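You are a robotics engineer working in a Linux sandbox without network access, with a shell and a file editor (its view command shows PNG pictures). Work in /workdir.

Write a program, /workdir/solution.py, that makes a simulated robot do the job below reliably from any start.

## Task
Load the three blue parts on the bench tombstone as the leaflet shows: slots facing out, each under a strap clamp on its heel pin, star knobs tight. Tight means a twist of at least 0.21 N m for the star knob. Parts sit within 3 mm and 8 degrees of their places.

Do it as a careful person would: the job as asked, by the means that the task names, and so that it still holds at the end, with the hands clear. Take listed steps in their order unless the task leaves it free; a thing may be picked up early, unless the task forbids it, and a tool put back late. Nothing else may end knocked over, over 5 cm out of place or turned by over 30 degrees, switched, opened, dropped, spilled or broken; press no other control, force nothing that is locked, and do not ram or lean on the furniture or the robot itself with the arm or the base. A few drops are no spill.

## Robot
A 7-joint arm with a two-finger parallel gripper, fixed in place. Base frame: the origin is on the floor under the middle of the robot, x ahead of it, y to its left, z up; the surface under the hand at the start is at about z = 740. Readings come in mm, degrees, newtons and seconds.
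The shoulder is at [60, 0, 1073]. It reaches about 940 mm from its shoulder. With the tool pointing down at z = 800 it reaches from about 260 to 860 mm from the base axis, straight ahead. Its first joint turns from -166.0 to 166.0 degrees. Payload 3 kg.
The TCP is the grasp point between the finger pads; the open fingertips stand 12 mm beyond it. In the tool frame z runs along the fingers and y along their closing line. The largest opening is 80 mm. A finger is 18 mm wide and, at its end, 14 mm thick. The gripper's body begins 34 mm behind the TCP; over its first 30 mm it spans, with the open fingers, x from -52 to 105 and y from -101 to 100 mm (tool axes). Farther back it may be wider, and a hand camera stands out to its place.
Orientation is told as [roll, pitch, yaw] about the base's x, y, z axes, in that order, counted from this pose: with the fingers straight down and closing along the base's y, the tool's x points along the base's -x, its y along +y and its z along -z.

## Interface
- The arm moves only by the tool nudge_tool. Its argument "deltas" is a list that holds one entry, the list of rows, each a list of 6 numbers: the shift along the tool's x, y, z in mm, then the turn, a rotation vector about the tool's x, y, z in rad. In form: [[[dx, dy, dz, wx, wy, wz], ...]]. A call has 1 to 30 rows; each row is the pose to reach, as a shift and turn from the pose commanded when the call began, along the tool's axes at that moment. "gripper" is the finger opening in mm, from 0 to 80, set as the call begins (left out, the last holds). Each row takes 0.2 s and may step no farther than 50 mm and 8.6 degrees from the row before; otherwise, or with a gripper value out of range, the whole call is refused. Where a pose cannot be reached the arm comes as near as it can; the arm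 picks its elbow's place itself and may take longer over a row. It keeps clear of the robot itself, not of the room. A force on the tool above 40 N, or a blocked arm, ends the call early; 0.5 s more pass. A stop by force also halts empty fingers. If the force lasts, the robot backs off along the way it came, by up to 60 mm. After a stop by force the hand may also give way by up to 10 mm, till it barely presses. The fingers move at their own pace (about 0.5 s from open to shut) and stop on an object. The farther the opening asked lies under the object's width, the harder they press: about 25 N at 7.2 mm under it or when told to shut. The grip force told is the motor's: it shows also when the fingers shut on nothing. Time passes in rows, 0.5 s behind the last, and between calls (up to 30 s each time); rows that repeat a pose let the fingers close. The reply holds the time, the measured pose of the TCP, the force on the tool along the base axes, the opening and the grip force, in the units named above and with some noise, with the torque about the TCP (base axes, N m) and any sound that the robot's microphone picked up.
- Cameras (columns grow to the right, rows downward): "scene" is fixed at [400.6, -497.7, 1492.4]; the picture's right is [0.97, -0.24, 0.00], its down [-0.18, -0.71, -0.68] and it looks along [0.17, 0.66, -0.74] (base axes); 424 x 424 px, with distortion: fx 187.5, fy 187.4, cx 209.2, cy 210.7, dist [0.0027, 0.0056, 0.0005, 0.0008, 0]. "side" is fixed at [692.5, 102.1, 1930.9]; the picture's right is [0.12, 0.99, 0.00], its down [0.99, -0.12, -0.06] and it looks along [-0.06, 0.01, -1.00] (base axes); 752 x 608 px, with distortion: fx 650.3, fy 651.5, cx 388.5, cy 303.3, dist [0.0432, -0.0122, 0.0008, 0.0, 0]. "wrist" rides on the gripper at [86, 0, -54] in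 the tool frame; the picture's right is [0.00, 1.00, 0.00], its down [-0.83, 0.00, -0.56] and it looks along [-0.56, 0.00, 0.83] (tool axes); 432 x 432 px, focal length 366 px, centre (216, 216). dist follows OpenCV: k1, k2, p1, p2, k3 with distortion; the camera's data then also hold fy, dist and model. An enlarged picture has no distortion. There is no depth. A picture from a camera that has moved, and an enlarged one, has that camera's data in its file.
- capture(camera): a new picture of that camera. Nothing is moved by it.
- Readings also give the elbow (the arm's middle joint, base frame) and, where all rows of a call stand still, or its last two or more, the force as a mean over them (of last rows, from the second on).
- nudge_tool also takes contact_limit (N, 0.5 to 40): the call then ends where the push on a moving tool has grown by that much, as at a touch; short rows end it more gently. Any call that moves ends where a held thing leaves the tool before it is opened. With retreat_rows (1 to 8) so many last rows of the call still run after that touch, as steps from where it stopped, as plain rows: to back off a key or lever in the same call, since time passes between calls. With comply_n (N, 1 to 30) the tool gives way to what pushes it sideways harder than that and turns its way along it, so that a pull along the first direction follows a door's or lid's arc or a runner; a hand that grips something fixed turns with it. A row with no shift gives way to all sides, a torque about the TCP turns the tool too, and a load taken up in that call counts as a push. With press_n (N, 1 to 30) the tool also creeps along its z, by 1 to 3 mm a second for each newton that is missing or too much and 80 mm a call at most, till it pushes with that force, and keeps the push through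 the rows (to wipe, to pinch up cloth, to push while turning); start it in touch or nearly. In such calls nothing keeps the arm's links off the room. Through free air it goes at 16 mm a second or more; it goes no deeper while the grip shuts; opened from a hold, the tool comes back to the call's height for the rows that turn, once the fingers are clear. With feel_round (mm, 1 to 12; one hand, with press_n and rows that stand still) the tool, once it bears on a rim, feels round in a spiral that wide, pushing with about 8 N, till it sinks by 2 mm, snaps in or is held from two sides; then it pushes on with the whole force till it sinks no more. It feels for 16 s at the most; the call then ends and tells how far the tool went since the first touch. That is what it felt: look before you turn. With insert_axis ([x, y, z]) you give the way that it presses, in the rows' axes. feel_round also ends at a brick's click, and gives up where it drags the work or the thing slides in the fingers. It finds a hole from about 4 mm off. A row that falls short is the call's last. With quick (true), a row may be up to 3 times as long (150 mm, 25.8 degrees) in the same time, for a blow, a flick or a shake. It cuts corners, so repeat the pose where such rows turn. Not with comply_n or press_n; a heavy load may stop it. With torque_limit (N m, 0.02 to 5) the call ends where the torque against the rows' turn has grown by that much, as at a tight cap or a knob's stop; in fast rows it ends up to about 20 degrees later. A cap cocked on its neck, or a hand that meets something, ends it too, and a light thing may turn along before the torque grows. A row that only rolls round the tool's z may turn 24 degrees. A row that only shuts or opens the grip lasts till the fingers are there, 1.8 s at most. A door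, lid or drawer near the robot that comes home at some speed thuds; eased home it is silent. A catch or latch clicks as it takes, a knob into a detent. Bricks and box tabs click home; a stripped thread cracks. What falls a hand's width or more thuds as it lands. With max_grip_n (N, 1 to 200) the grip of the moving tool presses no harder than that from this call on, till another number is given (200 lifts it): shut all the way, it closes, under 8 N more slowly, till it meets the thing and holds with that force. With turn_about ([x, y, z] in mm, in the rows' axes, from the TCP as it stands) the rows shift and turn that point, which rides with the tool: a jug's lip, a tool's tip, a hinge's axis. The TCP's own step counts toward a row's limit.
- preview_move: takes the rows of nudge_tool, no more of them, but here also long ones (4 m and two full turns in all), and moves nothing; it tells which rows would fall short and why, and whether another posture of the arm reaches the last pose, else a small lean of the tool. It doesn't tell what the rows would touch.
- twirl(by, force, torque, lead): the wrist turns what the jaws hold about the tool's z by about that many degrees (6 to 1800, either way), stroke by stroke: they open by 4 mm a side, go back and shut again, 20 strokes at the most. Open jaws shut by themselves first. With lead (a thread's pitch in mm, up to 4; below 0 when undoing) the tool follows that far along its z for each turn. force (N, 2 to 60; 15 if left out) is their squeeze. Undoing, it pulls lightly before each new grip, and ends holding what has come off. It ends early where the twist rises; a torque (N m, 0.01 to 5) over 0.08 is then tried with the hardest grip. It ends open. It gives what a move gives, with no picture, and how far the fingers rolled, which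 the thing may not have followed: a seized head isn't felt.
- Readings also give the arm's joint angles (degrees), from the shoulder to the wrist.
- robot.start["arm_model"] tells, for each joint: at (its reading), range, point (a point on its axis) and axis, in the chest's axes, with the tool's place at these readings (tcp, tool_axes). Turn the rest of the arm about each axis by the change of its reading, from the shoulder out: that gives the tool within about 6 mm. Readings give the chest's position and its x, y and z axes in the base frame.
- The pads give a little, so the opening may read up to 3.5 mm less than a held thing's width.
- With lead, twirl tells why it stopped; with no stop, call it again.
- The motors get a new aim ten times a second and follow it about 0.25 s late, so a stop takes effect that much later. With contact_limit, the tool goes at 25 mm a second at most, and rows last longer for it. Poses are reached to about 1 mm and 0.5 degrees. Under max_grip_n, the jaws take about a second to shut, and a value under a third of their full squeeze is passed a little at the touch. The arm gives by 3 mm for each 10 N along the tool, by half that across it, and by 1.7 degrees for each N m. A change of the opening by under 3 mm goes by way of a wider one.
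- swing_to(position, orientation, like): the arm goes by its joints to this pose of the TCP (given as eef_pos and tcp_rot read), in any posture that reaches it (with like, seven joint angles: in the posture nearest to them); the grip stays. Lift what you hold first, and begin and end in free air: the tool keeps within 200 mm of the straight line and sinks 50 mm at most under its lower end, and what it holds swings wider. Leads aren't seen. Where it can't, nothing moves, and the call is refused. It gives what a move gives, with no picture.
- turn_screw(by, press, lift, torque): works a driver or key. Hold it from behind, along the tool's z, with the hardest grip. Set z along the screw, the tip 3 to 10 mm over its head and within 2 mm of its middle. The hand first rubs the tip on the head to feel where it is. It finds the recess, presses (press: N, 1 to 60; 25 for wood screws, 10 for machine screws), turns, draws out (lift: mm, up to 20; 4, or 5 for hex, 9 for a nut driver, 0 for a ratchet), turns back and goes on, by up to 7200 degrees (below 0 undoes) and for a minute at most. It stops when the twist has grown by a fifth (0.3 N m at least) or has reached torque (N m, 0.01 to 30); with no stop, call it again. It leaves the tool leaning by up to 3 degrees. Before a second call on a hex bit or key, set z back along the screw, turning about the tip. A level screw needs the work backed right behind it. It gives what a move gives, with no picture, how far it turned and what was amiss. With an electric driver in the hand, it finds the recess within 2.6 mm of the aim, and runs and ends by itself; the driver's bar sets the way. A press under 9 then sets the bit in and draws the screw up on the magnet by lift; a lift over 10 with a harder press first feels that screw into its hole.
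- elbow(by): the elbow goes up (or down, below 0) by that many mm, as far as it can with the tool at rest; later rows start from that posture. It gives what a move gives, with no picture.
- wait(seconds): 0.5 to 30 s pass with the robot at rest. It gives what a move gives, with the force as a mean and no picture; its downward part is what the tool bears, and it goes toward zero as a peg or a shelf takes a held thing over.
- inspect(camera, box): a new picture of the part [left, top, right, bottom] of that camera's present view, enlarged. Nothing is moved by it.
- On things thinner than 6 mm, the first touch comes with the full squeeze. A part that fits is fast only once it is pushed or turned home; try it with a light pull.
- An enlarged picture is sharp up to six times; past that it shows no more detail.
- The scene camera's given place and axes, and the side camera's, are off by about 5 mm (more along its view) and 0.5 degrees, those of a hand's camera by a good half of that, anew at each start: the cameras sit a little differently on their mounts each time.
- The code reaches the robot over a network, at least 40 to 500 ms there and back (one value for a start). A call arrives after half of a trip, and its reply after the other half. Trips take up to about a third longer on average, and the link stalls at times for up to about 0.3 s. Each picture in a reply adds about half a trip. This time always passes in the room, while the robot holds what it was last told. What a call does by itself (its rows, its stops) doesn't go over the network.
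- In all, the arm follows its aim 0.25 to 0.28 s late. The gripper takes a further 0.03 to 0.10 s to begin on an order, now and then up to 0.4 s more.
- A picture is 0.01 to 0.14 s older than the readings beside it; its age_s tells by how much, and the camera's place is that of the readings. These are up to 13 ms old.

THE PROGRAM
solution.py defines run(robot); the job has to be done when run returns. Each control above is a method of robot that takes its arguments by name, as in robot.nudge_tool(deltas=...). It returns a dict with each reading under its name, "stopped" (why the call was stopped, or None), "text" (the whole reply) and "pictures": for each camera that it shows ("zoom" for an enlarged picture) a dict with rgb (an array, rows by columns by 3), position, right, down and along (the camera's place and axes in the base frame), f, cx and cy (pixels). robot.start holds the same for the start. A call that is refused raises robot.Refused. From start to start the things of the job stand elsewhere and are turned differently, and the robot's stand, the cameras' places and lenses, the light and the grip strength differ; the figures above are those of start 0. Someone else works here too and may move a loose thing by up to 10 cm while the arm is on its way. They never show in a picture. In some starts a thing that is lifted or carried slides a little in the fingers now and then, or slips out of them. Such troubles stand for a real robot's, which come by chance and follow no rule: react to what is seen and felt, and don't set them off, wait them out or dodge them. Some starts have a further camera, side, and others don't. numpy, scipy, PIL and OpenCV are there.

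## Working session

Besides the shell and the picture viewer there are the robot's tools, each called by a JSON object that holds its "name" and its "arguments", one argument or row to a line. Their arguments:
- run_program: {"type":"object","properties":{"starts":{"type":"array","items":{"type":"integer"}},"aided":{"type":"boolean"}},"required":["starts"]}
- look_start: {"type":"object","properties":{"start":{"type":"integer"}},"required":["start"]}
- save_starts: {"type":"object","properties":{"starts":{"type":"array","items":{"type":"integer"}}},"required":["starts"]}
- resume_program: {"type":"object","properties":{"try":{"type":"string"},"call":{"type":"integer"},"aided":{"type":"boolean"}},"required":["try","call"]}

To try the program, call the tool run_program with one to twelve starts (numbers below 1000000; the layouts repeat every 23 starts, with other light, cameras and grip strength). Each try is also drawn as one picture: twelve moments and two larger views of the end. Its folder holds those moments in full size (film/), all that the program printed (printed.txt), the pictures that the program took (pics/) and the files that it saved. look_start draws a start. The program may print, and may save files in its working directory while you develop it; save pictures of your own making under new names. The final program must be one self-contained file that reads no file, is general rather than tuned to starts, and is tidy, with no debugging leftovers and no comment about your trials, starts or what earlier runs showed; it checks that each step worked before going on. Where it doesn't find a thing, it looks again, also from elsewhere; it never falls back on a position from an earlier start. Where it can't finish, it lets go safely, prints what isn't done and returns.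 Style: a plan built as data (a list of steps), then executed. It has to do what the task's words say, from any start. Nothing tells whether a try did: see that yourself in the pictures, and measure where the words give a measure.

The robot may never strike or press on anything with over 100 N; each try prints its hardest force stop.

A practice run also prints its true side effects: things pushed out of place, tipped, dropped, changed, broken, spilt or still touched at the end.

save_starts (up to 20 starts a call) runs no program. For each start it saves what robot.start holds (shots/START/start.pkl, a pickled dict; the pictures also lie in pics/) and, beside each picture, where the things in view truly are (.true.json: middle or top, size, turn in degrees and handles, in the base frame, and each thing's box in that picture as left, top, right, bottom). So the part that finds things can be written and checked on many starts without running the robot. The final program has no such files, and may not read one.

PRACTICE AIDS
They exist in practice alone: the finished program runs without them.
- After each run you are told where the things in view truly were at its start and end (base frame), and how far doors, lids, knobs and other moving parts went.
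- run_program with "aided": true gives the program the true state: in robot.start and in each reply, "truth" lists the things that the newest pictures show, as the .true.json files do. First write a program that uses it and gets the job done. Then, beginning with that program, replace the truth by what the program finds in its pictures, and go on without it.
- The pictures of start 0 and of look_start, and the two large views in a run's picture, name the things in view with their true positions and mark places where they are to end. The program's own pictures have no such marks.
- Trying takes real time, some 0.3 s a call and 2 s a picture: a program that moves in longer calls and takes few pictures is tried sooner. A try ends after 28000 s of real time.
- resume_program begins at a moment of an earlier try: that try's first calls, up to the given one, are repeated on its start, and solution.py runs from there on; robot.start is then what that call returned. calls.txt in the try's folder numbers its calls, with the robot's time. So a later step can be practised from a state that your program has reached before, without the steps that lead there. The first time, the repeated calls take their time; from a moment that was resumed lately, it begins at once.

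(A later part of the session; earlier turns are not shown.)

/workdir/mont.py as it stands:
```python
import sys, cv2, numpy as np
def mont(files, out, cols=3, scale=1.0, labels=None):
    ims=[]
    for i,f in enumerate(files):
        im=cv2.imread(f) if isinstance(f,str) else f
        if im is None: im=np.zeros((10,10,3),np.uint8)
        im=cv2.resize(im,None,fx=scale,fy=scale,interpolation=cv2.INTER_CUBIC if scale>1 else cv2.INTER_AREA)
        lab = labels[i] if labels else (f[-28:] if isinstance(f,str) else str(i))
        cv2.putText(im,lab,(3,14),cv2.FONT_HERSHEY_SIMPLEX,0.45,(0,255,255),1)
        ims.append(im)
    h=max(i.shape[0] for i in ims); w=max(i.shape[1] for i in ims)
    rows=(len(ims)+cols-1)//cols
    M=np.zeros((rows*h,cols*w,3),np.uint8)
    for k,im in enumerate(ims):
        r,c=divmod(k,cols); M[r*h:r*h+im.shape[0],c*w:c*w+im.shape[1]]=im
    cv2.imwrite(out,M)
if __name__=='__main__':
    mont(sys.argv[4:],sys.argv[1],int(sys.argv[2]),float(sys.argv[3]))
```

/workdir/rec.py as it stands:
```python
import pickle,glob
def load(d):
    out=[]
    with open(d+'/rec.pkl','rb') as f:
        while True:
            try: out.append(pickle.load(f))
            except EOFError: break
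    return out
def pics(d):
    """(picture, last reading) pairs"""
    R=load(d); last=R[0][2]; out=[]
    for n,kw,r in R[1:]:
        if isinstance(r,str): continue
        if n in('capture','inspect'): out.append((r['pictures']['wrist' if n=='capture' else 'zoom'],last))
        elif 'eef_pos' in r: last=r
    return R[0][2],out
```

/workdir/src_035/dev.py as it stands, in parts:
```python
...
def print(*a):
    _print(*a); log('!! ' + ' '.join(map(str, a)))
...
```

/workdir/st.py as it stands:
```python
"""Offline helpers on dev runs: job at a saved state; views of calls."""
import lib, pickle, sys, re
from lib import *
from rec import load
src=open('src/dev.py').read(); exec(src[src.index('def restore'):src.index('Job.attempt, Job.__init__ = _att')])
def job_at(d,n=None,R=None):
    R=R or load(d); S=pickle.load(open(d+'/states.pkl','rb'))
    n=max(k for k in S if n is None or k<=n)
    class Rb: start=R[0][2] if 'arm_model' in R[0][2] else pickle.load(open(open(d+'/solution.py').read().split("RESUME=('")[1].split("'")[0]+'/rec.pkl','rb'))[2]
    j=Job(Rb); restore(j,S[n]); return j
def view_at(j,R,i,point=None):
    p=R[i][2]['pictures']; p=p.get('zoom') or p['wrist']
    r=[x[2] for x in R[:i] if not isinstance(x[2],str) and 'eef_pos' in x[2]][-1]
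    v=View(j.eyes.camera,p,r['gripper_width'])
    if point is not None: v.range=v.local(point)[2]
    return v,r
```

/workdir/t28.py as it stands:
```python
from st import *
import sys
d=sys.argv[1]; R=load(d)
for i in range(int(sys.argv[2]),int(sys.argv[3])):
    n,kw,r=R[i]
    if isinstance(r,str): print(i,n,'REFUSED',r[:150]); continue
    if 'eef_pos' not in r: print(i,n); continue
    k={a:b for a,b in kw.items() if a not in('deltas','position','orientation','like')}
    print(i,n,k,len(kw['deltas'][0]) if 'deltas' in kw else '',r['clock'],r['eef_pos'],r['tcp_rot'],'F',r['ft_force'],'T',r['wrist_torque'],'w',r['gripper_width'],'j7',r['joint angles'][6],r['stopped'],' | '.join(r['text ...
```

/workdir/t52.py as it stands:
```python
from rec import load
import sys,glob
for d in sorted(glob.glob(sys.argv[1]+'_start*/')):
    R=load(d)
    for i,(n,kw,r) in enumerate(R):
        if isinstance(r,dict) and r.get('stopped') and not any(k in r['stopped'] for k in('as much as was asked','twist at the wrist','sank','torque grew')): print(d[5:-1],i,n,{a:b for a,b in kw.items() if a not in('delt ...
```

View /workdir/runs/036_start219/film.png

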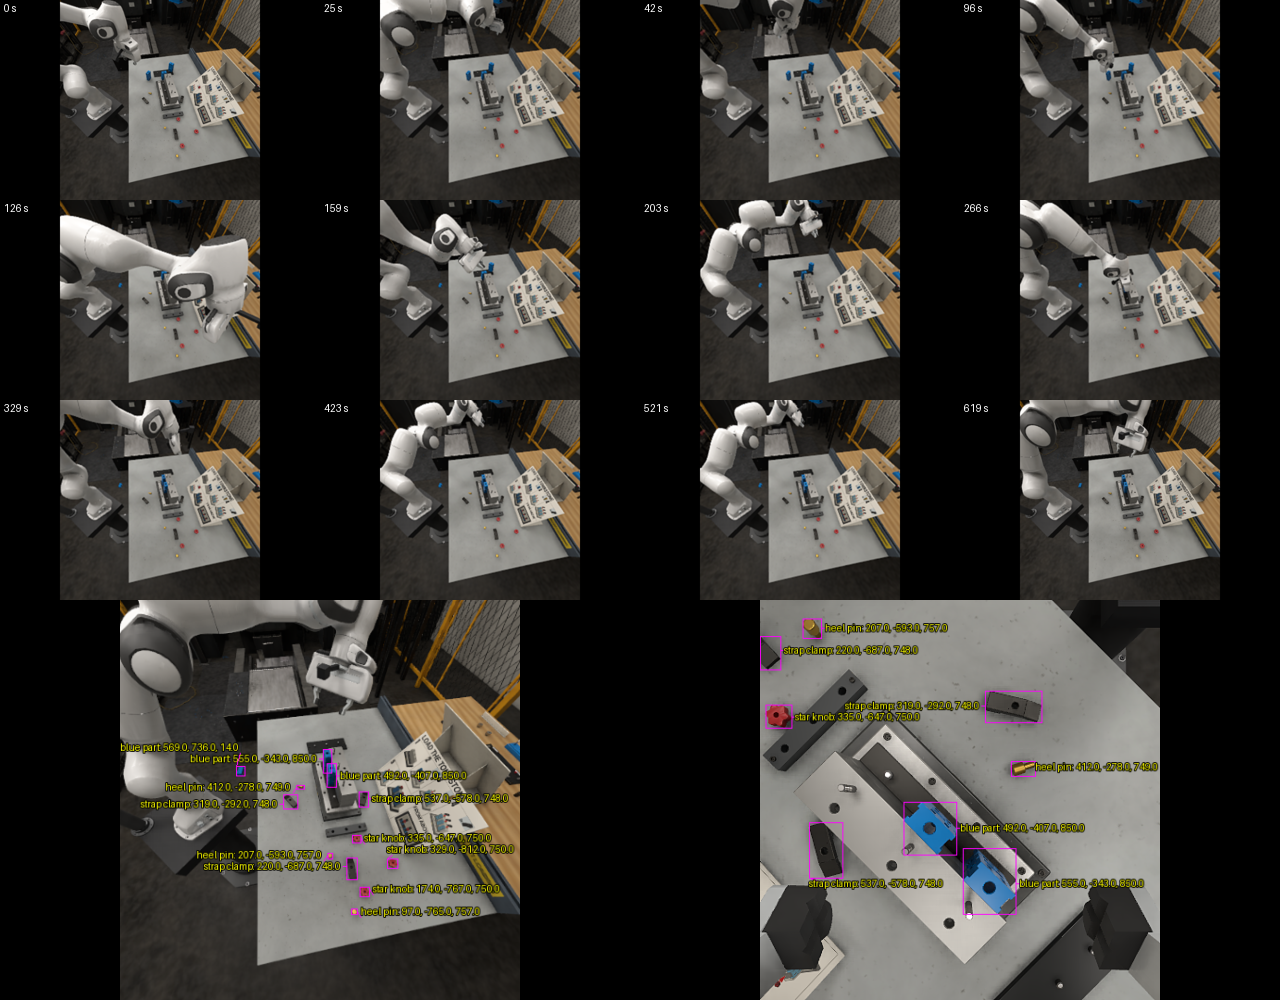

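```bash
cd /workdir && export OMP_NUM_THREADS=1 OPENBLAS_NUM_THREADS=1 && python3 t28.py runs/036_start219 30 52; python3 t52.py runs/036
```

```text
30 capture
31 swing_to {}  74.5 [488.0, -277.8, 976.6] [0.1, 64.2, -119.8] F [-0.4, 0.6, -0.4] T [0.0, 0.02, 0.03] w 80.1 j7 39.1 None 
32 inspect
33 swing_to {}  77.7 [524.1, -73.4, 1017.4] [0.1, 4.2, -59.9] F [-0.1, 0.4, -0.5] T [0.0, 0.01, 0.01] w 80.1 j7 47.3 None 
34 inspect
35 swing_to {}  81.6 [615.2, -126.9, 1019.8] [5.5, 0.3, 50.3] F [-0.7, -0.1, 0.2] T [0.02, 0.01, 0.03] w 80.1 j7 -65.0 None 
36 swing_to {}  85.1 [685.9, -189.0, 995.2] [0.1, -7.9, 159.9] F [-0.1, 0.1, 0.5] T [0.03, 0.03, -0.03] w 80.1 j7 -176.6 None 
37 inspect
38 nudge_tool {'gripper': 62.0} 3 88.5 [685.8, -188.9, 995.2] [0.1, -7.9, 159.8] F [0.6, -0.2, 0.8] T [0.0, -0.01, 0.01] w 62.0 j7 -176.5 None chest axes: [[1.0, 0.0, 0.0], [0.0, 1.0, 0.0], [0.0, 0.0, 1.0]]
39 swing_to {}  92.3 [637.1, -164.4, 937.5] [7.1, -0.6, 38.9] F [0.7, 1.0, 0.0] T [0.0, 0.01, -0.03] w 62.0 j7 -59.2 None 
40 swing_to {}  96.0 [565.3, -144.9, 886.2] [0.0, 7.7, -83.6] F [0.3, 0.7, -0.4] T [0.01, 0.01, 0.02] w 62.0 j7 56.7 None 
41 nudge_tool {'contact_limit': 5.0} 2 97.3 [564.6, -145.6, 871.8] [0.0, 7.8, -83.6] F [0.0, -0.1, 0.1] T [0.01, 0.0, -0.03] w 62.0 j7 56.0 None 
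42 inspect
43 swing_to {}  98.5 [565.0, -145.7, 870.6] [0.0, 7.8, -83.6] F [-0.4, 0.5, -0.7] T [0.03, 0.02, -0.05] w 62.0 j7 56.0 None 
44 nudge_tool {'contact_limit': 5.0} 16 102.4 [564.9, -146.0, 826.2] [0.0, 7.7, -83.6] F [0.6, -0.5, 1.5] T [-0.01, 0.01, 0.01] w 62.0 j7 54.1 None 
45 nudge_tool {'gripper': 50.0} 3 103.9 [564.8, -145.9, 825.9] [0.0, 7.7, -83.6] F [0.1, -0.6, 0.4] T [0.01, 0.0, 0.04] w 52.1 j7 54.1 None chest axes: [[1.0, 0.0, 0.0], [0.0, 1.0, 0.0], [0.0, 0.0, 1.0]]
46 nudge_tool {'gripper': 0.0} 3 105.2 [564.8, -145.9, 825.9] [0.0, 7.7, -83.6] F [-0.5, 0.7, 1.0] T [0.01, 0.0, 0.02] w 51.7 j7 54.1 None chest axes: [[1.0, 0.0, 0.0], [0.0, 1.0, 0.0], [0.0, 0.0, 1.0]]
47 nudge_tool {} 9 107.7 [565.3, -145.0, 956.2] [0.0, 7.8, -83.6] F [-0.7, 0.0, -1.8] T [0.01, 0.03, 0.03] w 51.7 j7 59.0 None 
48 swing_to {}  109.0 [565.0, -145.3, 1075.1] [-0.1, 7.8, -83.6] F [0.1, -0.6, -1.0] T [0.01, 0.0, -0.02] w 51.7 j7 62.1 None 
49 swing_to {}  112.1 [551.4, -256.9, 1062.0] [-0.2, -1.7, 7.4] F [-0.8, -0.2, -0.6] T [0.09, -0.01, -0.03] w 0.0 j7 -35.8 the held thing left the tool; the commanded pose is now the measured one stopped: the held thing left the tool; the commanded pose is now the measured one
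50 nudge_tool {} 2 113.2 [551.8, -256.5, 1062.3] [-0.2, -1.6, 7.4] F [0.2, -0.5, -0.8] T [-0.01, -0.01, 0.01] w 0.0 j7 -35.8 None chest axes: [[1.0, 0.0, 0.0], [0.0, 1.0, 0.0], [0.0, 0.0, 1.0]]
51 nudge_tool {} 1 114.1 [551.8, -256.5, 1062.3] [-0.2, -1.6, 7.4] F [0.4, -0.2, -0.5] T [0.0, 0.01, -0.01] w 0.0 j7 -35.8 None chest axes: [[1.0, 0.0, 0.0], [0.0, 1.0, 0.0], [0.0, 0.0, 1.0]]
036_start208 125 swing_to {} [686.1, 18.5, 1044.2] the held thing left the tool; the commanded pose is now the measured o
036_start211 452 nudge_tool {'contact_limit': 5.0} [450.3, -329.8, 788.4] stopped in row 11: the held thing left the tool; the commanded pose is
036_start215 137 nudge_tool {'contact_limit': 5.0} [155.7, -479.9, 784.1] stopped in row 12: the held thing left the tool; the commanded pose is
036_start215 255 nudge_tool {} [541.9, -583.9, 885.3] stopped in row 9: the held thing left the tool; the commanded pose is 
036_start217 73 nudge_tool {} [788.5, 275.5, 937.8] stopped in row 9: the held thing left the tool; the commanded pose is 
036_start217 336 nudge_tool {} [645.2, -437.5, 843.7] stopped in row 8: the held thing left the tool; the commanded pose is 
036_start219 49 swing_to {} [551.4, -256.9, 1062.0] the held thing left the tool; the commanded pose is now the measured o
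036_start220 97 swing_to {} [377.6, -381.9, 924.2] the held thing left the tool; the commanded pose is now the measured o
036_start220 269 nudge_tool {} [684.0, -350.6, 845.6] stopped in row 8: the held thing left the tool; the commanded pose is 
```

```bash
cd /workdir && cat src/s5_pilot.py
```

```text
# ---------------------------------------------------------------- ways through free air

class Pilot:
    """Takes the arm through free air, along ways checked against the scene."""

    CRUISING_HEIGHT = TABLE_HEIGHT + 250
    HOVERING_HEIGHT = TABLE_HEIGHT + 125
    BERTH = 22.0

    def __init__(self, arm, scene):
        self.arm, self.scene, self.kinematics = arm, scene, arm.kinematics
        self.load = Boxes()

    def hand(self):
        return HAND_BODY + fingers(self.arm.opening) + self.load

    def gaps(self, joints):
        obstacles = self.scene.obstacles()
        hand = self.hand().at(self.kinematics.forward(joints)[0])
        return np.minimum(hand.gaps(obstacles).min(1), self.kinematics.link_gaps(joints, obstacles))

    def free(self, start, end, berth):
        shares = np.linspace(0, 1, int(np.abs(end - start).max() / 2.5) + 3)[:, None]
        gaps = self.gaps(start + shares * (end - start))
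        return gaps.min() >= min(berth, gaps[0] - 1, gaps[-1] - 1)

    def raised(self, joints, extra):
        """A posture above the given one with the hand at cruising height, drawn in if need be."""
        tool = self.kinematics.forward(joints[None])[0][0]
        rise = max(self.CRUISING_HEIGHT + extra - self.hand().at(tool).corners()[..., 2].min(), 0)
        inward = unit((self.kinematics.shoulder - tool[:3, 3]) * [1, 1, 0])
        tools = np.array([shift(rise * Z + way * inward) @ tool for way in range(0, 250, 30)])
        postures, reached = self.kinematics.solve(tools, joints)
        return postures[np.argmax(reached)]

    def go(self, tool, joints):
        """Swing to a tool pose, over the top of whatever is in the way."""
        start = self.arm.joints
        routes = [[]]
        for extra in (0, 70, 140):
            first, last = self.raised(start, extra), self.raised(joints, extra)
            routes += [[first], [last], [first, last], [first, self.raised((first + last) / 2, extra + 40), last]]
        for berth, route in product((self.BERTH, self.BERTH / 2), routes):
            legs = list(zip([start] + route, route + [joints]))
            if all(self.free(*leg, berth) for leg in legs):
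                break
        else:
            self.arm.line(shift(40 * Z) @ self.arm.aim, step=5, contact_limit=8)
            self.arm.call("elbow", by=60)
            raise Trouble("no free way")
        for begin, end in legs[:-1]:
            self.follow(begin, end)
        self.follow(*legs[-1], tool)

    def follow(self, begin, end, tool=None):
        """Swing from one posture to another, in halves if it is far or the arm declines."""
        span = np.abs((end - begin) * [1, 1, 1, 1, 1, 1, 0.55]).max()
        if span < 100 and self.arm.swing(self.kinematics.forward(end[None])[0][0] if tool is None else tool, end):
            return
        if span < 12:
            self.kinematics.declined.append(end)
            raise Trouble("the arm finds no way")
        self.follow(begin, (begin + end) / 2)
        self.follow((begin + end) / 2, end, tool)

    def above(self, tool, joints):
        """The lowest pose straight above a tool pose that is in free air, and its posture."""
        least = max(self.HOVERING_HEIGHT - self.hand().at(tool).corners()[..., 2].min(), 0)
        tools = np.array([shift(rise * Z) @ tool for rise in np.arange(0, 260, 10)])
        postures, reached = self.kinematics.solve(tools, joints)
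        merits = np.minimum(self.gaps(postures), self.BERTH) + np.minimum(tools[:, 2, 3] - tool[2, 3], least)
        best = np.argmax(np.where(reached, merits, -np.inf))
        return tools[best], postures[best]

    def hover(self, tool, joints):
        self.go(*self.above(tool, joints))

    def align(self, tool):
        """Make a short move that ends as exactly as the arm can."""
        if not self.arm.swing(tool):
            self.arm.line(tool, step=3)

    def rise(self):
        """Go straight up into free air; tell whether nothing stopped that."""
        return self.arm.line(self.above(self.arm.aim, self.arm.joints)[0], step=15)

    def viewpoints(self, point, range_, slants):
        """Tool poses, postures and lines of sight from which a point can be seen."""
        tools = np.array([looking_at(point, range_, yaw, slant) for yaw in range(0, 360, 20) for slant in slants])
        joints, reached = self.kinematics.solve(tools)
        tools, joints = tools[reached], joints[reached]
        clear = self.gaps(joints) > self.BERTH + 8
        return tools[clear], joints[clear], (tools[clear] @ CAMERA_MOUNT)[:, :3, 2]

    def effort(self, joints):
        way = np.abs((joints - self.arm.joints) * [1, 1, 1, 1, 0.5, 0.5, 0.3]).max(-1)
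        return way + 300 * self.kinematics.refusals(joints)

    def face(self, point, range_, sight):
        """Aim the camera at a point, as nearly as possible along a line of sight."""
        for nearer in (1.0, 0.85, 0.7):
            tools, joints, sights = self.viewpoints(point, range_ * nearer, (-30, -15, 0, 15, 30, 42))
            if len(tools):
                best = np.argmin(angle_between(sights, sight) + 0.08 * self.effort(joints))
                return self.go(tools[best], joints[best])
        raise Trouble("no place to look from")
```

```bash
cd /workdir && cat src/s8_job.py
```

```text
# ---------------------------------------------------------------- handling

class Hands:
    """Takes things, sets them down and fits them."""

    TOUCH = 5.0

    def __init__(self, eyes):
        self.eyes, self.pilot, self.scene, self.arm = eyes, eyes.pilot, eyes.scene, eyes.pilot.arm
        self.held = None
        self.width = 0.0
        self.setbacks = 0

    def hold(self, held):
        """Note what is in the hand, with its pose in the tool frame."""
        self.held = held
        self.pilot.load = held.boxes if held else Boxes()

    def grasp(self):
        return Grasps(inverse(self.held.pose)[None], np.array([self.width]), np.zeros(1))

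    def shortfall(self, tool, step):
        """Go gently to a tool pose; tell how far above it something stopped the hand."""
        self.arm.line(tool, step=step, contact_limit=self.TOUCH)
        if self.held and self.arm.opening < self.width - 6:
            raise Trouble(f"the {self.held.kind.name} slipped out")
        return self.arm.tool[2, 3] - tool[2, 3]

    def lower(self, tool, step=10.0):
        if self.shortfall(tool, step) > 2.5:
            raise Trouble("something is in the way")

    def come_over(self, thing, tool, joints, up=Z):
        """Bring the fingertips just over a thing, look once more, and return the tool pose put right."""
        self.pilot.hover(tool, joints)
        tips = fingers(self.arm.opening).at(tool).corners()[..., 2].min()
        lift = shift((thing.top - tips + 14) * up / up[2])
        self.lower(lift @ tool)
        correction = self.eyes.confirm(thing)
        if correction is None:
            raise Trouble(f"the {thing.kind.name} is not where it was")
        self.pilot.align(lift @ correction @ tool)
        return correction @ tool

    def take(self, pick):
        thing = pick.thing
        self.arm.grip(pick.opening)
        closing = (pick.pose @ pick.grasp.frames[0])[:3, 1]
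        tool = self.come_over(thing, pick.tool, pick.joints, up=Z - closing[2] * closing)
        self.lower(tool, 3.0)
        self.arm.grip(pick.grasp.widths[0] - 2)
        self.arm.grip(0)
        log(f"  gripped {self.arm.opening} off {(inverse(tool) @ self.arm.tool)[:3, 3].round(1)}")
        if abs(self.arm.opening - pick.grasp.widths[0] + 0.5) > 3.5:
            self.arm.grip(pick.opening)
            raise Trouble(f"the fingers did not shut well on the {thing.kind.name}")
        miss = (inverse(tool) @ self.arm.tool)[:3, 3] * [1, 0, 1]
        self.scene.things.remove(thing)
        self.width, self.setbacks = self.arm.opening, 0
        self.hold(Thing(thing.kind, shift(-miss) @ inverse(pick.grasp.frames[0])))
        if not self.pilot.rise():
            raise Trouble(f"the {thing.kind.name} did not come up well")

    def drag(self, thing, first, joints, last):
        """Press the shut fingertips on a thing and draw it over the table."""
        self.arm.grip(0)
        tool = self.come_over(thing, first, joints)
        if not 1 < self.shortfall(shift(-8 * Z) @ tool, 1.5) < 11:
            raise Trouble(f"the fingertips did not meet the top of the {thing.kind.name}")
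        press = dict(press_n=10 if thing.kind is STRAP else 6, insert_axis=(-tool[2, :3]).tolist())
        self.arm.stand(5, **press)
        self.arm.line(last @ inverse(first) @ self.arm.aim, step=9, turn_step=2, **press)
        thing.pose = self.arm.tool @ inverse(first) @ thing.pose
        self.arm.stand(1)
        self.pilot.rise()

    def come_with(self, plan):
        """Bring the held thing over the pose that a plan gives for its grasp, however it has slid."""
        for _ in range(3):
            target, joints, final = plan(self.grasp())
            tool = target @ inverse(self.held.pose)
            self.pilot.hover(tool, joints)
            seen = self.eyes.in_hand(self.held)
            if seen is None and not final:
                return target, final
            if seen is None:
                raise Trouble(f"the {self.held.kind.name} is not seen in the hand")
            change = seen.pose @ inverse(self.held.pose)
            self.hold(seen)
            if np.linalg.norm(change[:3, 3]) < 2.5 and np.linalg.norm(rotation_vector(change)) < 3:
                return target, final
        raise Trouble(f"the {self.held.kind.name} keeps sliding")

    def let_go(self, pose_, station=None):
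        self.scene.things.append(Thing(self.held.kind, pose_, station))
        self.hold(None)
        self.arm.line(self.arm.tool)
        self.arm.grip(self.width + 2 * Planner.RELEASE_GAP)

    def set_down(self, target):
        tool = target @ inverse(self.held.pose)
        self.lower(shift(20 * Z) @ tool)
        self.pilot.align(shift(18 * Z) @ tool)
        if self.shortfall(shift(-2 * Z) @ tool, 1.0) > 18:
            raise Trouble("something is in the way")
        self.let_go(target)
        self.pilot.rise()

    def insert(self, target, station):
        """Slide the held thing on its dowel or stud or into its hole, and let go only once it is well in."""
        kind = self.held.kind
        seat = self.scene.place_for(kind, station)
        tool = target @ inverse(self.held.pose)
        early = moved(target, kind.points)[:, 2].min() - seat[2, 3]
        entry = shift((kind.depth - early + 3.5) * Z) @ tool
        if kind is PART:
            off_the_face = shift(-5 * seat[:3, 0])
            self.arm.line(shift(*(off_the_face @ entry)[:2, 3], self.arm.aim[2, 3]) @ pose(entry[:3, :3]))
            self.lower(off_the_face @ shift(2 * Z) @ entry)
        else:
            self.lower(shift(5 * Z) @ entry)
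        self.pilot.align(entry)
        log(f"  entry off {(self.arm.tool - entry)[:3, 3].round(1)}")
        beyond = 0 if kind is PIN else 2.5
        left = self.shortfall(shift(-beyond * Z) @ tool, 1.0) - beyond + early
        log(f"  left {left:.1f} early {early:.1f} off {(self.arm.tool - tool)[:3, 3].round(1)} force {self.arm.reading['ft_force']}")
        bearable = max(7, early + 3)
        if kind is not KNOB and left > bearable:
            self.arm.stand(3, press_n=8, feel_round=3, insert_axis=(-tool[2, :3]).tolist())
            left = self.arm.tool[2, 3] - tool[2, 3] + early
            log(f"  felt: left {left:.1f} off {(self.arm.tool - tool)[:3, 3].round(1)} {self.arm.reading['text'].splitlines()[-1]}")
            if left > bearable:
                raise Trouble(f"the {kind.name} did not go in")
        if kind is KNOB:
            self.start_thread()
        self.let_go(seat, station)
        self.pilot.rise()

    def start_thread(self):
        """Turn the held knob on its stud until a light pull no longer lifts it."""
        for feeling in ({}, dict(feel_round=2)):
            self.arm.stand(4, press_n=4, **feeling)
            self.arm.line(self.arm.aim @ turn(Z, 100), press_n=4, turn_step=12)
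            self.arm.stand(1)
            height = self.arm.tool[2, 3]
            self.arm.line(shift(5 * Z) @ self.arm.aim, step=0.5, contact_limit=7)
            log(f"  pulled {self.arm.tool[2, 3] - height:.1f} from {height:.1f} {self.arm.reading['ft_force']} {self.arm.stopped} {self.arm.joints[6]}")
            if self.arm.tool[2, 3] < height + 2.5:
                return
        raise Trouble("the star knob did not catch its thread")

    def put_down_here(self):
        """As a last resort, lower the held thing on to whatever is under it."""
        self.arm.line(shift((TABLE_HEIGHT - self.arm.aim[2, 3]) * Z) @ self.arm.aim, step=4, contact_limit=self.TOUCH)
        self.let_go(self.arm.tool @ self.held.pose)
        self.pilot.rise()


class Wrist:
    """Runs a knob down its thread and tightens it."""

    THREAD_PITCH = 1.25
    TIGHT, AMPLY_TIGHT = 0.22, 0.28     # N m, as the mean of five readings
    FIRMEST = 0.6                       # N m
    OPENING = 48.0
    HIGHEST, LOWEST = 16.0, 8.0     # of the grasp point, over the top of the stud
    WOUND_BACK = -110.0             # the last joint, with room for a long turn

    def __init__(self, pilot):
        self.pilot, self.arm = pilot, pilot.arm

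    def screw_down(self, stud):
        tools = np.array([shift(stud + self.HIGHEST * Z) @ turn(Z, yaw) @ DOWN for yaw in range(0, 360, 15)])
        joints, reached = self.arm.kinematics.solve(tools)
        best = np.argmin(np.where(reached, np.abs(joints[:, 6] - self.WOUND_BACK), np.inf))
        self.arm.grip(self.OPENING)
        self.pilot.hover(tools[best], joints[best])
        if not self.arm.line(tools[best], step=5, contact_limit=Hands.TOUCH):
            raise Trouble("something is in the way")
        for _ in range(7):
            self.arm.call("twirl", by=1800, force=15, torque=0.2, lead=self.THREAD_PITCH)
            log(f"  twirl {self.arm.tool[:3, 3].round(1)} {self.arm.reading['clock']} {self.arm.joints} {self.arm.stopped} {self.arm.reading['fingers rolled']}")
            seated = self.arm.stopped
            self.wind_back(stud, self.LOWEST if seated else self.arm.tool[2, 3] - stud[2])
            if seated and self.tighten():
                self.pilot.rise()
                return
        raise Trouble("the star knob does not come tight")

    def wind_back(self, stud, height):
        """With the fingers open round the knob, roll back and come upright over the stud again."""
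        self.arm.grip(self.OPENING)
        place = shift(stud + np.clip(height, self.LOWEST, self.HIGHEST) * Z)
        yaw, angle = heading(self.arm.tool[:3, 1]) - 90, self.arm.joints[6] - self.WOUND_BACK
        for share in (0.5, 1):
            self.arm.line(place @ turn(Z, yaw + share * angle) @ DOWN, turn_step=8)
        self.pilot.align(self.arm.aim)

    def tighten(self):
        """Roll on with the hardest grip, past where the fingers slip; tell whether the knob then bears the twist."""
        self.arm.grip(0)
        if self.arm.opening < 25:
            raise Trouble("the star knob is not on its stud")
        self.arm.line(self.arm.aim @ turn(Z, 110), turn_step=12, torque_limit=self.FIRMEST)
        log(f"  roll {self.arm.stopped} j7 {self.arm.joints[6]}")
        twists, borne = [], 0.0
        while len(twists) < 45 and borne < self.AMPLY_TIGHT:
            self.arm.line(self.arm.aim @ turn(Z, 2))
            twists.append(self.arm.reading["wrist_torque"][2])
            borne = max(borne, sum(twists[-5:]) / 5)
        log(f"  twists {twists} grip {self.arm.reading['finger_force']} j7 {self.arm.joints[6]}")
        self.arm.grip(self.OPENING)
        return borne >= self.TIGHT


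# ---------------------------------------------------------------- the job

@dataclass(frozen=True)
class Step:
    """One line of the plan; its action names a method of Job."""
    action: str
    kind: Kind = None
    station: float = None

    def __str__(self):
        where = "" if self.station is None else f" at the {STATION_NAMES[self.station]} station"
        return self.action + (f" {self.kind.name}" if self.kind else "") + where


PLAN = [
    Step("survey"),
    *[Step("load", PART, station) for station in STATIONS],
    Step("inspect", PART),
    Step("clear"),
    *[Step("load", PIN, station) for station in STATIONS],
    Step("inspect", PIN),
    *[Step("load", STRAP, station) for station in STATIONS],
    Step("inspect", STRAP),
    *[Step(action, KNOB, station) for station in STATIONS for action in ("load", "tighten")],
    Step("inspect", KNOB),
]
WIND_UP = [Step("withdraw")]
TRIES_PER_STEP = 24


class Job:
    """Carries out the steps of the plan."""

    def __init__(self, robot):
        self.arm, self.scene = Arm(robot), Scene()
        self.pilot = Pilot(self.arm, self.scene)
        self.eyes = Eyes(self.pilot)
        self.hands, self.wrist = Hands(self.eyes), Wrist(self.pilot)
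        self.planner = Planner(self.arm.kinematics, self.scene)
        self.finished = set()
        self.troubled = False

    def is_done(self, step):
        if step.station is None:
            return step in self.finished
        thing = self.scene.loaded(step.kind, step.station)
        return thing is not None and (step.action == "load" or thing.tight)

    def survey(self, step):
        self.eyes.survey(self.eyes.find_bench())
        self.finished.add(step)

    def inspect(self, step):
        loaded = [other for other in PLAN if other.action == "load" and self.is_done(other)]
        self.eyes.inspect()
        if not all(map(self.is_done, loaded)):
            raise Trouble("something is not in its place")
        self.finished.add(step)

    def tighten(self, step):
        self.wrist.screw_down(self.scene.place_for(KNOB, step.station)[:3, 3])
        self.scene.loaded(KNOB, step.station).tight = True

    def clear(self, step):
        """Bring out what the arm could no longer reach once the tombstone is loaded."""
        fixed = self.scene.obstacles(*self.scene.things, table=False)
        full = sum(map(self.scene.room_for, STATIONS), fixed)
        for thing in self.scene.things:
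            if thing.station is None and not any(self.planner.picks(thing, full.grown(1))):
                log(f"  clearing {thing.kind.name}")
                return self.move(thing, None)
        self.finished.add(step)

    def load(self, step):
        """Bring the easiest thing of a kind towards a station, after whatever lies in its place."""
        for thing in self.scene.in_the_way(step.station):
            return self.move(thing, step.station if thing.kind is step.kind else None)
        things = self.scene.loose(step.kind)
        if not things:
            raise Hopeless(f"no {step.kind.name} is to be seen")
        picks = [self.planner.best_pick(thing, step.station) for thing in things]
        self.move(things[int(np.argmin([pick.cost if pick else np.inf for pick in picks]))], step.station)

    def move(self, thing, station):
        """Take a thing one stage on its way to a station or, with none, to a free spot."""
        self.eyes.examine(thing.middle, 3 if thing.kind is PART else 2)
        found = [other for other in self.scene.near(thing.middle, 130) if other.kind is thing.kind]
        if not found:
            raise Trouble(f"the {thing.kind.name} is gone from its place")
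        thing = found[0]
        pick = self.planner.best_pick(thing, station)
        if pick is None:
            return self.make_room(thing)
        log(f"  {thing.kind.name} at {thing.middle.round(1)} cost {pick.cost:.1f} lean {angle_between(pick.tool[:3, 2], -Z):.0f} grasp {pick.grasp.frames[0][:3, 3].round(1)}")
        try:
            self.hands.take(pick)
        except Trouble:
            self.planner.failed_picks.append(pick.tool)
            raise
        self.deliver(station)

    def make_room(self, thing):
        """Make a thing that is hemmed in or too far away fit to be taken."""
        may_topple = np.ptp(thing.points[:, 2]) > 30
        remedies = (self.move_neighbour, self.drag_free) if may_topple else (self.drag_free, self.move_neighbour)
        if not any(remedy(thing) for remedy in remedies):
            raise Trouble(f"the {thing.kind.name} cannot be reached")

    def drag_free(self, thing):
        drag = self.planner.best_drag(thing)
        if drag:
            log(f"  dragging {thing.kind.name} by {(drag[2] - drag[0])[:3, 3].round()}")
            self.hands.drag(thing, *drag)
        return drag is not None

    def move_neighbour(self, thing):
        for other in self.scene.near(thing.middle, 170)[1:]:
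            if self.planner.best_pick(other, None):
                self.move(other, None)
                return True
        return False

    def deliver(self, station):
        kind = self.hands.held.kind
        target, final = self.hands.come_with(lambda grasp: self.planner.best_place(kind, station, grasp))
        if final:
            self.hands.insert(target, station)
        else:
            log(f"  staging at {target[:3, 3].round()}")
            self.hands.set_down(target)

    def withdraw(self, step):
        if self.scene.bench is not None:
            self.arm.grip(FULL_OPENING)
            self.eyes.look((-60, 0, 100), 420)
        self.finished.add(step)

    def recover(self, step):
        """After trouble, come back into free air; if something fell, see where it went and what it hit."""
        self.arm.stand(2)
        lost = self.hands.held and self.arm.opening < self.hands.width - 6
        if lost:
            self.hands.hold(None)
        self.pilot.rise()
        if (lost or step.action == "tighten") and any(thing.station is not None for thing in self.scene.things):
            self.eyes.inspect()
        if step.action != "survey" and not self.hands.held and not self.scene.is_complete():
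            self.eyes.survey()

    def attempt(self, step):
        """Work on a step. What is still in the hand goes first: to its station, or else back to the table."""
        if self.troubled:
            self.troubled = False
            self.recover(step)
        elif not self.hands.held:
            getattr(self, step.action)(step)
        else:
            self.hands.setbacks += 1
            if self.hands.setbacks > 5:
                self.hands.put_down_here()
            else:
                self.deliver(step.station if self.hands.held.kind is step.kind and self.hands.setbacks < 3 else None)

    def execute(self, plan):
        """Work on the first open step of a plan until none is left or one won't succeed; return those left."""
        tries = dict.fromkeys(plan, 0)
        while (pending := [step for step in plan if not self.is_done(step)]) and tries[pending[0]] < TRIES_PER_STEP:
            step = pending[0]
            tries[step] += 1
            log(f"{step} ({self.arm.reading['clock']:.0f} s)")
            try:
                self.attempt(step)
            except Exception as trouble:
                log("" if isinstance(trouble, Trouble) else "CRASH " + __import__("traceback").format_exc())
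                print(f"{step}: {trouble}")
                self.troubled = True
                tries[step] += isinstance(trouble, Hopeless) * TRIES_PER_STEP // 4
        return pending


def run(robot):
    job = Job(robot)
    undone = job.execute(PLAN) + job.execute(WIND_UP)
    print("Not done: " + "; ".join(map(str, undone)) if undone else "The tombstone is loaded and the knobs are tight.")
```

```bash
cd /workdir && cat t52.py; cat t12.py; cat t30.py | head -80
```

```text
from rec import load
import sys,glob
for d in sorted(glob.glob(sys.argv[1]+'_start*/')):
    R=load(d)
    for i,(n,kw,r) in enumerate(R):
        if isinstance(r,dict) and r.get('stopped') and not any(k in r['stopped'] for k in('as much as was asked','twist at the wrist','sank','torque grew')): print(d[5:-1],i,n,{a:b for a,b in kw.items() if a not in('deltas','position','orientation','like')},r['eef_pos'],r['stopped'][:70])
from t9 import *
def full_scene(n):
    arm,S,V=scene_of(n); S.things=true_things(n)
    K={k.name:k for k in KINDS}
    S.things=[t for t in S.things]
    for name,T in pickle.load(open(f'v/things{n}.pkl','rb')):
        th=Thing(K[name],T)
        if all(np.linalg.norm(th.middle-o.middle)>12 for o in S.things):
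            if th.kind is PART and slot_evidence(th,V,S.screens('blue',th))<0: th.pose=th.pose@turn(Z,180)
            S.things.append(th)
    return arm,S
if __name__=='__main__':
  for n in map(int,sys.argv[1:]):
    arm,S=full_scene(n); P=Planner(arm.kinematics,S); t=time.time(); o=[]
    for kind in KINDS:
        for st in (0,90,-90):
            for att in range(4):
                picks=[p for p in (P.best_pick(th,st) for th in S.loose(kind)) if p]
                if not picks:
                    th=S.loose(kind)[0]; o.append(f'!!{kind.name[-5:]} {moved(inverse(S.bench),th.middle).round()} r={np.linalg.norm(th.middle[:2]-[60,0]):.0f}'); S.things.remove(th); S.things.append(Thing(kind,S.place_for(kind,st),st)); break
                p=min(picks,key=lambda p:p.cost); S.things.remove(p.thing)
                T,q,final=P.best_place(kind,st,p.grasp)
                l=lambda T:round(float(angle_between(T[:3,2],-Z)))
                sk=np.linalg.norm(rotation_vector(inverse(p.pose@p.grasp.frames[0])@p.tool))
                if p.cost>2.5 or not final: o.append(f"{kind.name[-5:]}{'' if final else '>stage'} c={p.cost:.1f} lean {l(p.tool)}>{l(T@p.grasp.frames[0])}"+(f' skew{sk:.0f}' if sk>1 else '')+(f' tilt{angle_between(p.thing.pose[:3,2],Z):.0f}>{angle_between(T[:3,2],Z):.0f}'))
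                if not final and kind is PIN and 5<abs(angle_between(T[:3,2],Z)-90)<40: T=kind.resting(swing_onto(T[:3,2],T[:3,2]*[1,1,0])@pose(T[:3,:3]),moved(T,kind.middle)*[1,1,0]+740*Z)
                S.things.append(Thing(kind,T,st if final else None))
                if final: break
    print(n,f'{time.time()-t:.0f}s',' | '.join(o),flush=True)
"""Dry run: drop one thing at random near where it lay, and see whether the planner gets it to its station."""
from t12 import *
import lib, copy
from mont import mont
def settle(kind,T):
    rests=[r for r,_ in kind.rests]+([turn(Y,-90),turn(X,-90),turn(X,180)] if kind is PART else [])
    up=T[2,:3]
    if kind in(PIN,KNOB):
        tilt=angle_between(up,Z); t=min((0,90,180),key=lambda a:abs(a-tilt)); h=unit(up*[1,1,0]+1e-9*X); want=h*np.sin(np.radians(t))+Z*np.cos(np.radians(t))
    else: want=min((r[2,:3] for r in rests),key=lambda u:angle_between(u,up))
    R=pose(T[:3,:3])@swing_onto(want,up)
    return kind.resting(R,moved(T,kind.middle)*[1,1,0]+740*Z)
class Dry(Job):
    def __init__(s,arm,S):
        s.scene=S; s.planner=Planner(arm.kinematics,S); s.eyes=s.hands=s; s.o=[]; s.finished=set()
    def examine(s,*a): pass
    def survey(s,*a): pass
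    def take(s,p): s.scene.things.remove(p.thing); s.p=p
    def drag(s,th,a,q,b): th.pose=settle(th.kind,b@inverse(a)@th.pose); s.o.append(f'drag{distance(a,b):.0f}')
    def deliver(s,st):
        p=s.p; k=p.thing.kind; T,q,final=s.planner.best_place(k,st,p.grasp); l=lambda T:round(float(angle_between(T[:3,2],-Z)))
        s.o.append(f"{k.name[-5:] if st is None else ''}[{l(p.tool)}>{l(T@p.grasp.frames[0])} t{angle_between(p.thing.pose[:3,2],Z):.0f}>{angle_between(T[:3,2],Z):.0f}]")
        s.scene.things.append(Thing(k,T if final else settle(k,T),st if final else None))
def case(seed,free=False,kind=None,ri=None):
    g=np.random.default_rng(seed); n=int(g.integers(23)); arm,S=full_scene(n)
    kind=kind or KINDS[g.integers(4)]; 
    for k in KINDS[:KINDS.index(kind)]:
        for th,st in zip(S.loose(k),STATIONS): th.pose=S.place_for(k,st); th.station=st
    L=S.loose(kind); th=L[g.integers(3)]; done=int(g.integers(3))
    for o,st in zip([o for o in L if o is not th][:done],STATIONS): o.pose=S.place_for(kind,st); o.station=st
    ri=int(g.integers(len(kind.rests))) if ri is None else ri
    if kind is STRAP and ri==4 and not free: ri=1
    rest=kind.rests[ri][0]@(turn(Z,180) if kind is PART and g.random()<.5 else UPRIGHT); ob=S.obstacles(th,table=False); m=th.middle
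    while 1:
        spot=np.r_[m[:2]+g.normal(0,70,2),740] if not free else Planner.free_spot(type('P',(),dict(scene=S,kinematics=arm.kinematics)),th)
        T=kind.resting(turn(Z,g.uniform(0,360))@rest,spot)
        if kind.boxes.at(T).gaps(ob).min()>0: break
    th.pose=T
    return n,arm,S,kind,th,ri,STATIONS[done]
def one(seed,**kw):
    n,arm,S,kind,th,ri,st=case(seed,**kw); J=Dry(arm,S); step=Step('load',kind,st); where=moved(inverse(S.bench),th.middle).round(); r=np.linalg.norm(th.middle[:2]-[60,0]); t=time.time(); ok='FAIL loop'
    try:
        for _ in range(10):
            todo=[q for q in (Step('load',kind,x) for x in STATIONS) if not J.is_done(q)]
            if not todo: ok='ok'; break
            J.load(todo[0])
    except Trouble as e: ok='FAIL '+str(e)
    print(seed,f'L{n}',kind.name[-5:],'rest',ri,where[:2],f'r{r:.0f} {time.time()-t:.0f}s',ok,' '.join(J.o),flush=True)
if __name__=='__main__':
    if sys.argv[1]=='free':
        for k in KINDS:
            for ri in range(len(k.rests)): one(ri,free=True,kind=k,ri=ri)
    else:
        for s in (range(*map(int,sys.argv[1].split(':'))) if ':' in sys.argv[1] else map(int,sys.argv[1:])): one(s)
```

```bash
cd /workdir && export OMP_NUM_THREADS=1 OPENBLAS_NUM_THREADS=1 && cat > t61.py <<'E'
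"""Carry heights: per carry the highest TCP z, and where slips happened."""
from rec import load
import sys,glob,numpy as np
rows=[];sl=[]
for run in sys.argv[1:]:
  for d in sorted(glob.glob(f'runs/{run}_start*/')):
    R=load(d); held=None
    for i,(n,kw,r) in enumerate(R):
        if not(isinstance(r,dict) and 'eef_pos' in r): continue
        w=r['gripper_width']; p=np.array(r['eef_pos'])
        if kw.get('gripper')==0 and w>8 and held is None and p[2]<880: held=dict(w=w,p0=p,top=p[2],t0=r['clock'],way=0,last=p,n=0)
        elif held:
            held['way']+=np.linalg.norm(p-held['last']); held['last']=p; held['top']=max(held['top'],p[2]); held['n']+=1
            if w<held['w']-6:
                sl.append((d[5:-1],i,held['w'],held['p0'].round(),p.round(),round(held['way']),round(r['clock']-held['t0'],1),n)); held=None
            elif kw.get('gripper',0)>0:
                rows.append((held['w'],held['top'],p[2],held['way'])); held=None
rows=np.array(rows)
for lo,hi in((8,20),(20,27),(27,35),(40,60)):
    m=(rows[:,0]>lo)&(rows[:,0]<=hi); print(lo,hi,m.sum(),'top',np.percentile(rows[m,1],[10,25,50,75,90,99]).round(),'way',np.percentile(rows[m,3],[10,50,90]).round())
for s in sl: print(*s)
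E
python3 t61.py 029 031 032 033 036
```

```text
8 20 208 top [ 887.  985. 1004. 1022. 1022. 1052.] way [279. 577. 846.]
20 27 173 top [1003. 1004. 1004. 1005. 1006. 1008.] way [518. 655. 828.]
27 35 242 top [ 890.  971. 1005. 1006. 1007. 1065.] way [495. 652. 840.]
40 60 218 top [ 947. 1044. 1076. 1077. 1085. 1088.] way [536. 684. 978.]
029_start122 123 16.9 [ 613. -534.  772.] [ 613. -532.  862.] 90 2.4 nudge_tool
029_start122 207 16.8 [435. 402. 756.] [435. 401. 885.] 130 2.7 nudge_tool
029_start122 495 30.6 [ 645. -480.  755.] [ 643. -481.  839.] 84 2.3 nudge_tool
029_start132 45 51.8 [707. 249. 838.] [ 710.  181. 1072.] 307 6.7 swing_to
029_start132 168 51.9 [430. 399. 826.] [629.  50. 942.] 754 14.4 nudge_tool
029_start135 90 51.9 [702. 332. 826.] [702. 332. 919.] 93 2.2 nudge_tool
029_start135 207 17.0 [ 779. -236.  772.] [ 779. -237.  903.] 131 2.7 nudge_tool
031_start145 247 25.7 [ 449. -177.  755.] [ 449. -176.  866.] 111 2.5 nudge_tool
031_start149 77 51.6 [783. 192. 826.] [581.  50. 910.] 625 13.5 nudge_tool
031_start149 171 27.9 [438. 112. 766.] [439. 112. 864.] 98 2.3 nudge_tool
031_start149 547 30.1 [ 397. -143.  756.] [ 550. -142.  996.] 404 6.8 swing_to
032_start161 231 25.9 [407. -79. 754.] [406. -79. 834.] 80 2.0 nudge_tool
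032_start161 499 30.7 [ 451. -330.  755.] [ 450. -330.  842.] 87 2.0 nudge_tool
032_start169 99 52.1 [861. -37. 836.] [862. -37. 935.] 99 2.2 nudge_tool
032_start169 196 16.5 [ 156. -482.  773.] [ 157. -481.  894.] 121 2.6 nudge_tool
032_start176 131 17.2 [821. 112. 772.] [781. 115. 940.] 186 5.3 swing_to
032_start176 426 30.5 [540.  72. 755.] [540.  73. 840.] 85 2.0 nudge_tool
032_start181 226 25.9 [ 807. -106.  757.] [ 807. -108.  852.] 94 2.2 nudge_tool
032_start181 267 26.1 [775.   2. 755.] [774.   2. 866.] 111 2.4 nudge_tool
033_start185 171 17.3 [538.  29. 772.] [539.  30. 882.] 110 2.3 nudge_tool
033_start185 211 17.1 [ 600. -103.  772.] [ 600. -103.  898.] 127 2.6 nudge_tool
033_start185 252 17.2 [ 847. -320.  772.] [794.  37. 958.] 495 6.6 swing_to
033_start187 44 51.9 [666. 389. 835.] [665. 389. 939.] 104 2.5 nudge_tool
033_start187 446 30.7 [ 612. -182.  756.] [ 611. -181.  835.] 79 2.1 nudge_tool
033_start188 70 27.9 [828. 369. 826.] [410. 330. 956.] 550 7.9 swing_to
033_start188 161 28.2 [745. 502. 774.] [746. 500. 904.] 129 2.5 nudge_tool
033_start188 316 17.3 [814.  61. 772.] [766. 136. 945.] 228 6.1 swing_to
033_start189 71 51.9 [582. 300. 825.] [ 626.  197. 1045.] 366 6.6 swing_to
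033_start189 117 52.2 [533. 121. 830.] [629. 150. 910.] 412 13.6 nudge_tool
033_start189 383 26.1 [ 710. -469.  758.] [ 710. -469.  851.] 93 2.2 nudge_tool
033_start190 73 51.5 [431. 450. 826.] [630.   9. 981.] 794 12.5 nudge_tool
033_start190 107 51.8 [454. 134. 757.] [453. 133. 887.] 130 3.1 nudge_tool
033_start190 559 30.7 [ 718. -422.  755.] [ 718. -422.  882.] 127 2.6 nudge_tool
033_start194 74 27.8 [788. 276. 825.] [416. 331. 957.] 538 11.8 swing_to
033_start194 337 25.6 [ 677. -270.  755.] [ 676. -269.  885.] 131 2.8 nudge_tool
033_start194 594 30.5 [814.  75. 756.] [ 743. -147.  893.] 364 6.9 swing_to
033_start195 77 51.7 [782. 192. 826.] [580.  49. 905.] 632 14.0 nudge_tool
036_start208 125 51.9 [461. 271. 826.] [ 686.   18. 1044.] 480 4.8 swing_to
036_start211 452 31.3 [796.   1. 758.] [ 450. -330.  788.] 709 11.8 nudge_tool
036_start215 137 16.8 [ 795. -344.  765.] [ 156. -480.  784.] 940 14.7 nudge_tool
036_start215 255 25.6 [ 541. -584.  755.] [ 542. -584.  885.] 131 2.8 nudge_tool
036_start217 73 27.7 [789. 275. 826.] [788. 276. 938.] 111 2.5 nudge_tool
036_start217 336 25.8 [ 645. -436.  754.] [ 645. -438.  844.] 90 2.2 nudge_tool
036_start219 49 51.7 [ 565. -146.  826.] [ 551. -257. 1062.] 362 6.9 swing_to
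036_start220 97 51.8 [812. 354. 757.] [ 378. -382.  924.] 1110 8.3 swing_to
036_start220 269 26.1 [ 684. -350.  755.] [ 684. -351.  846.] 91 2.1 nudge_tool
```

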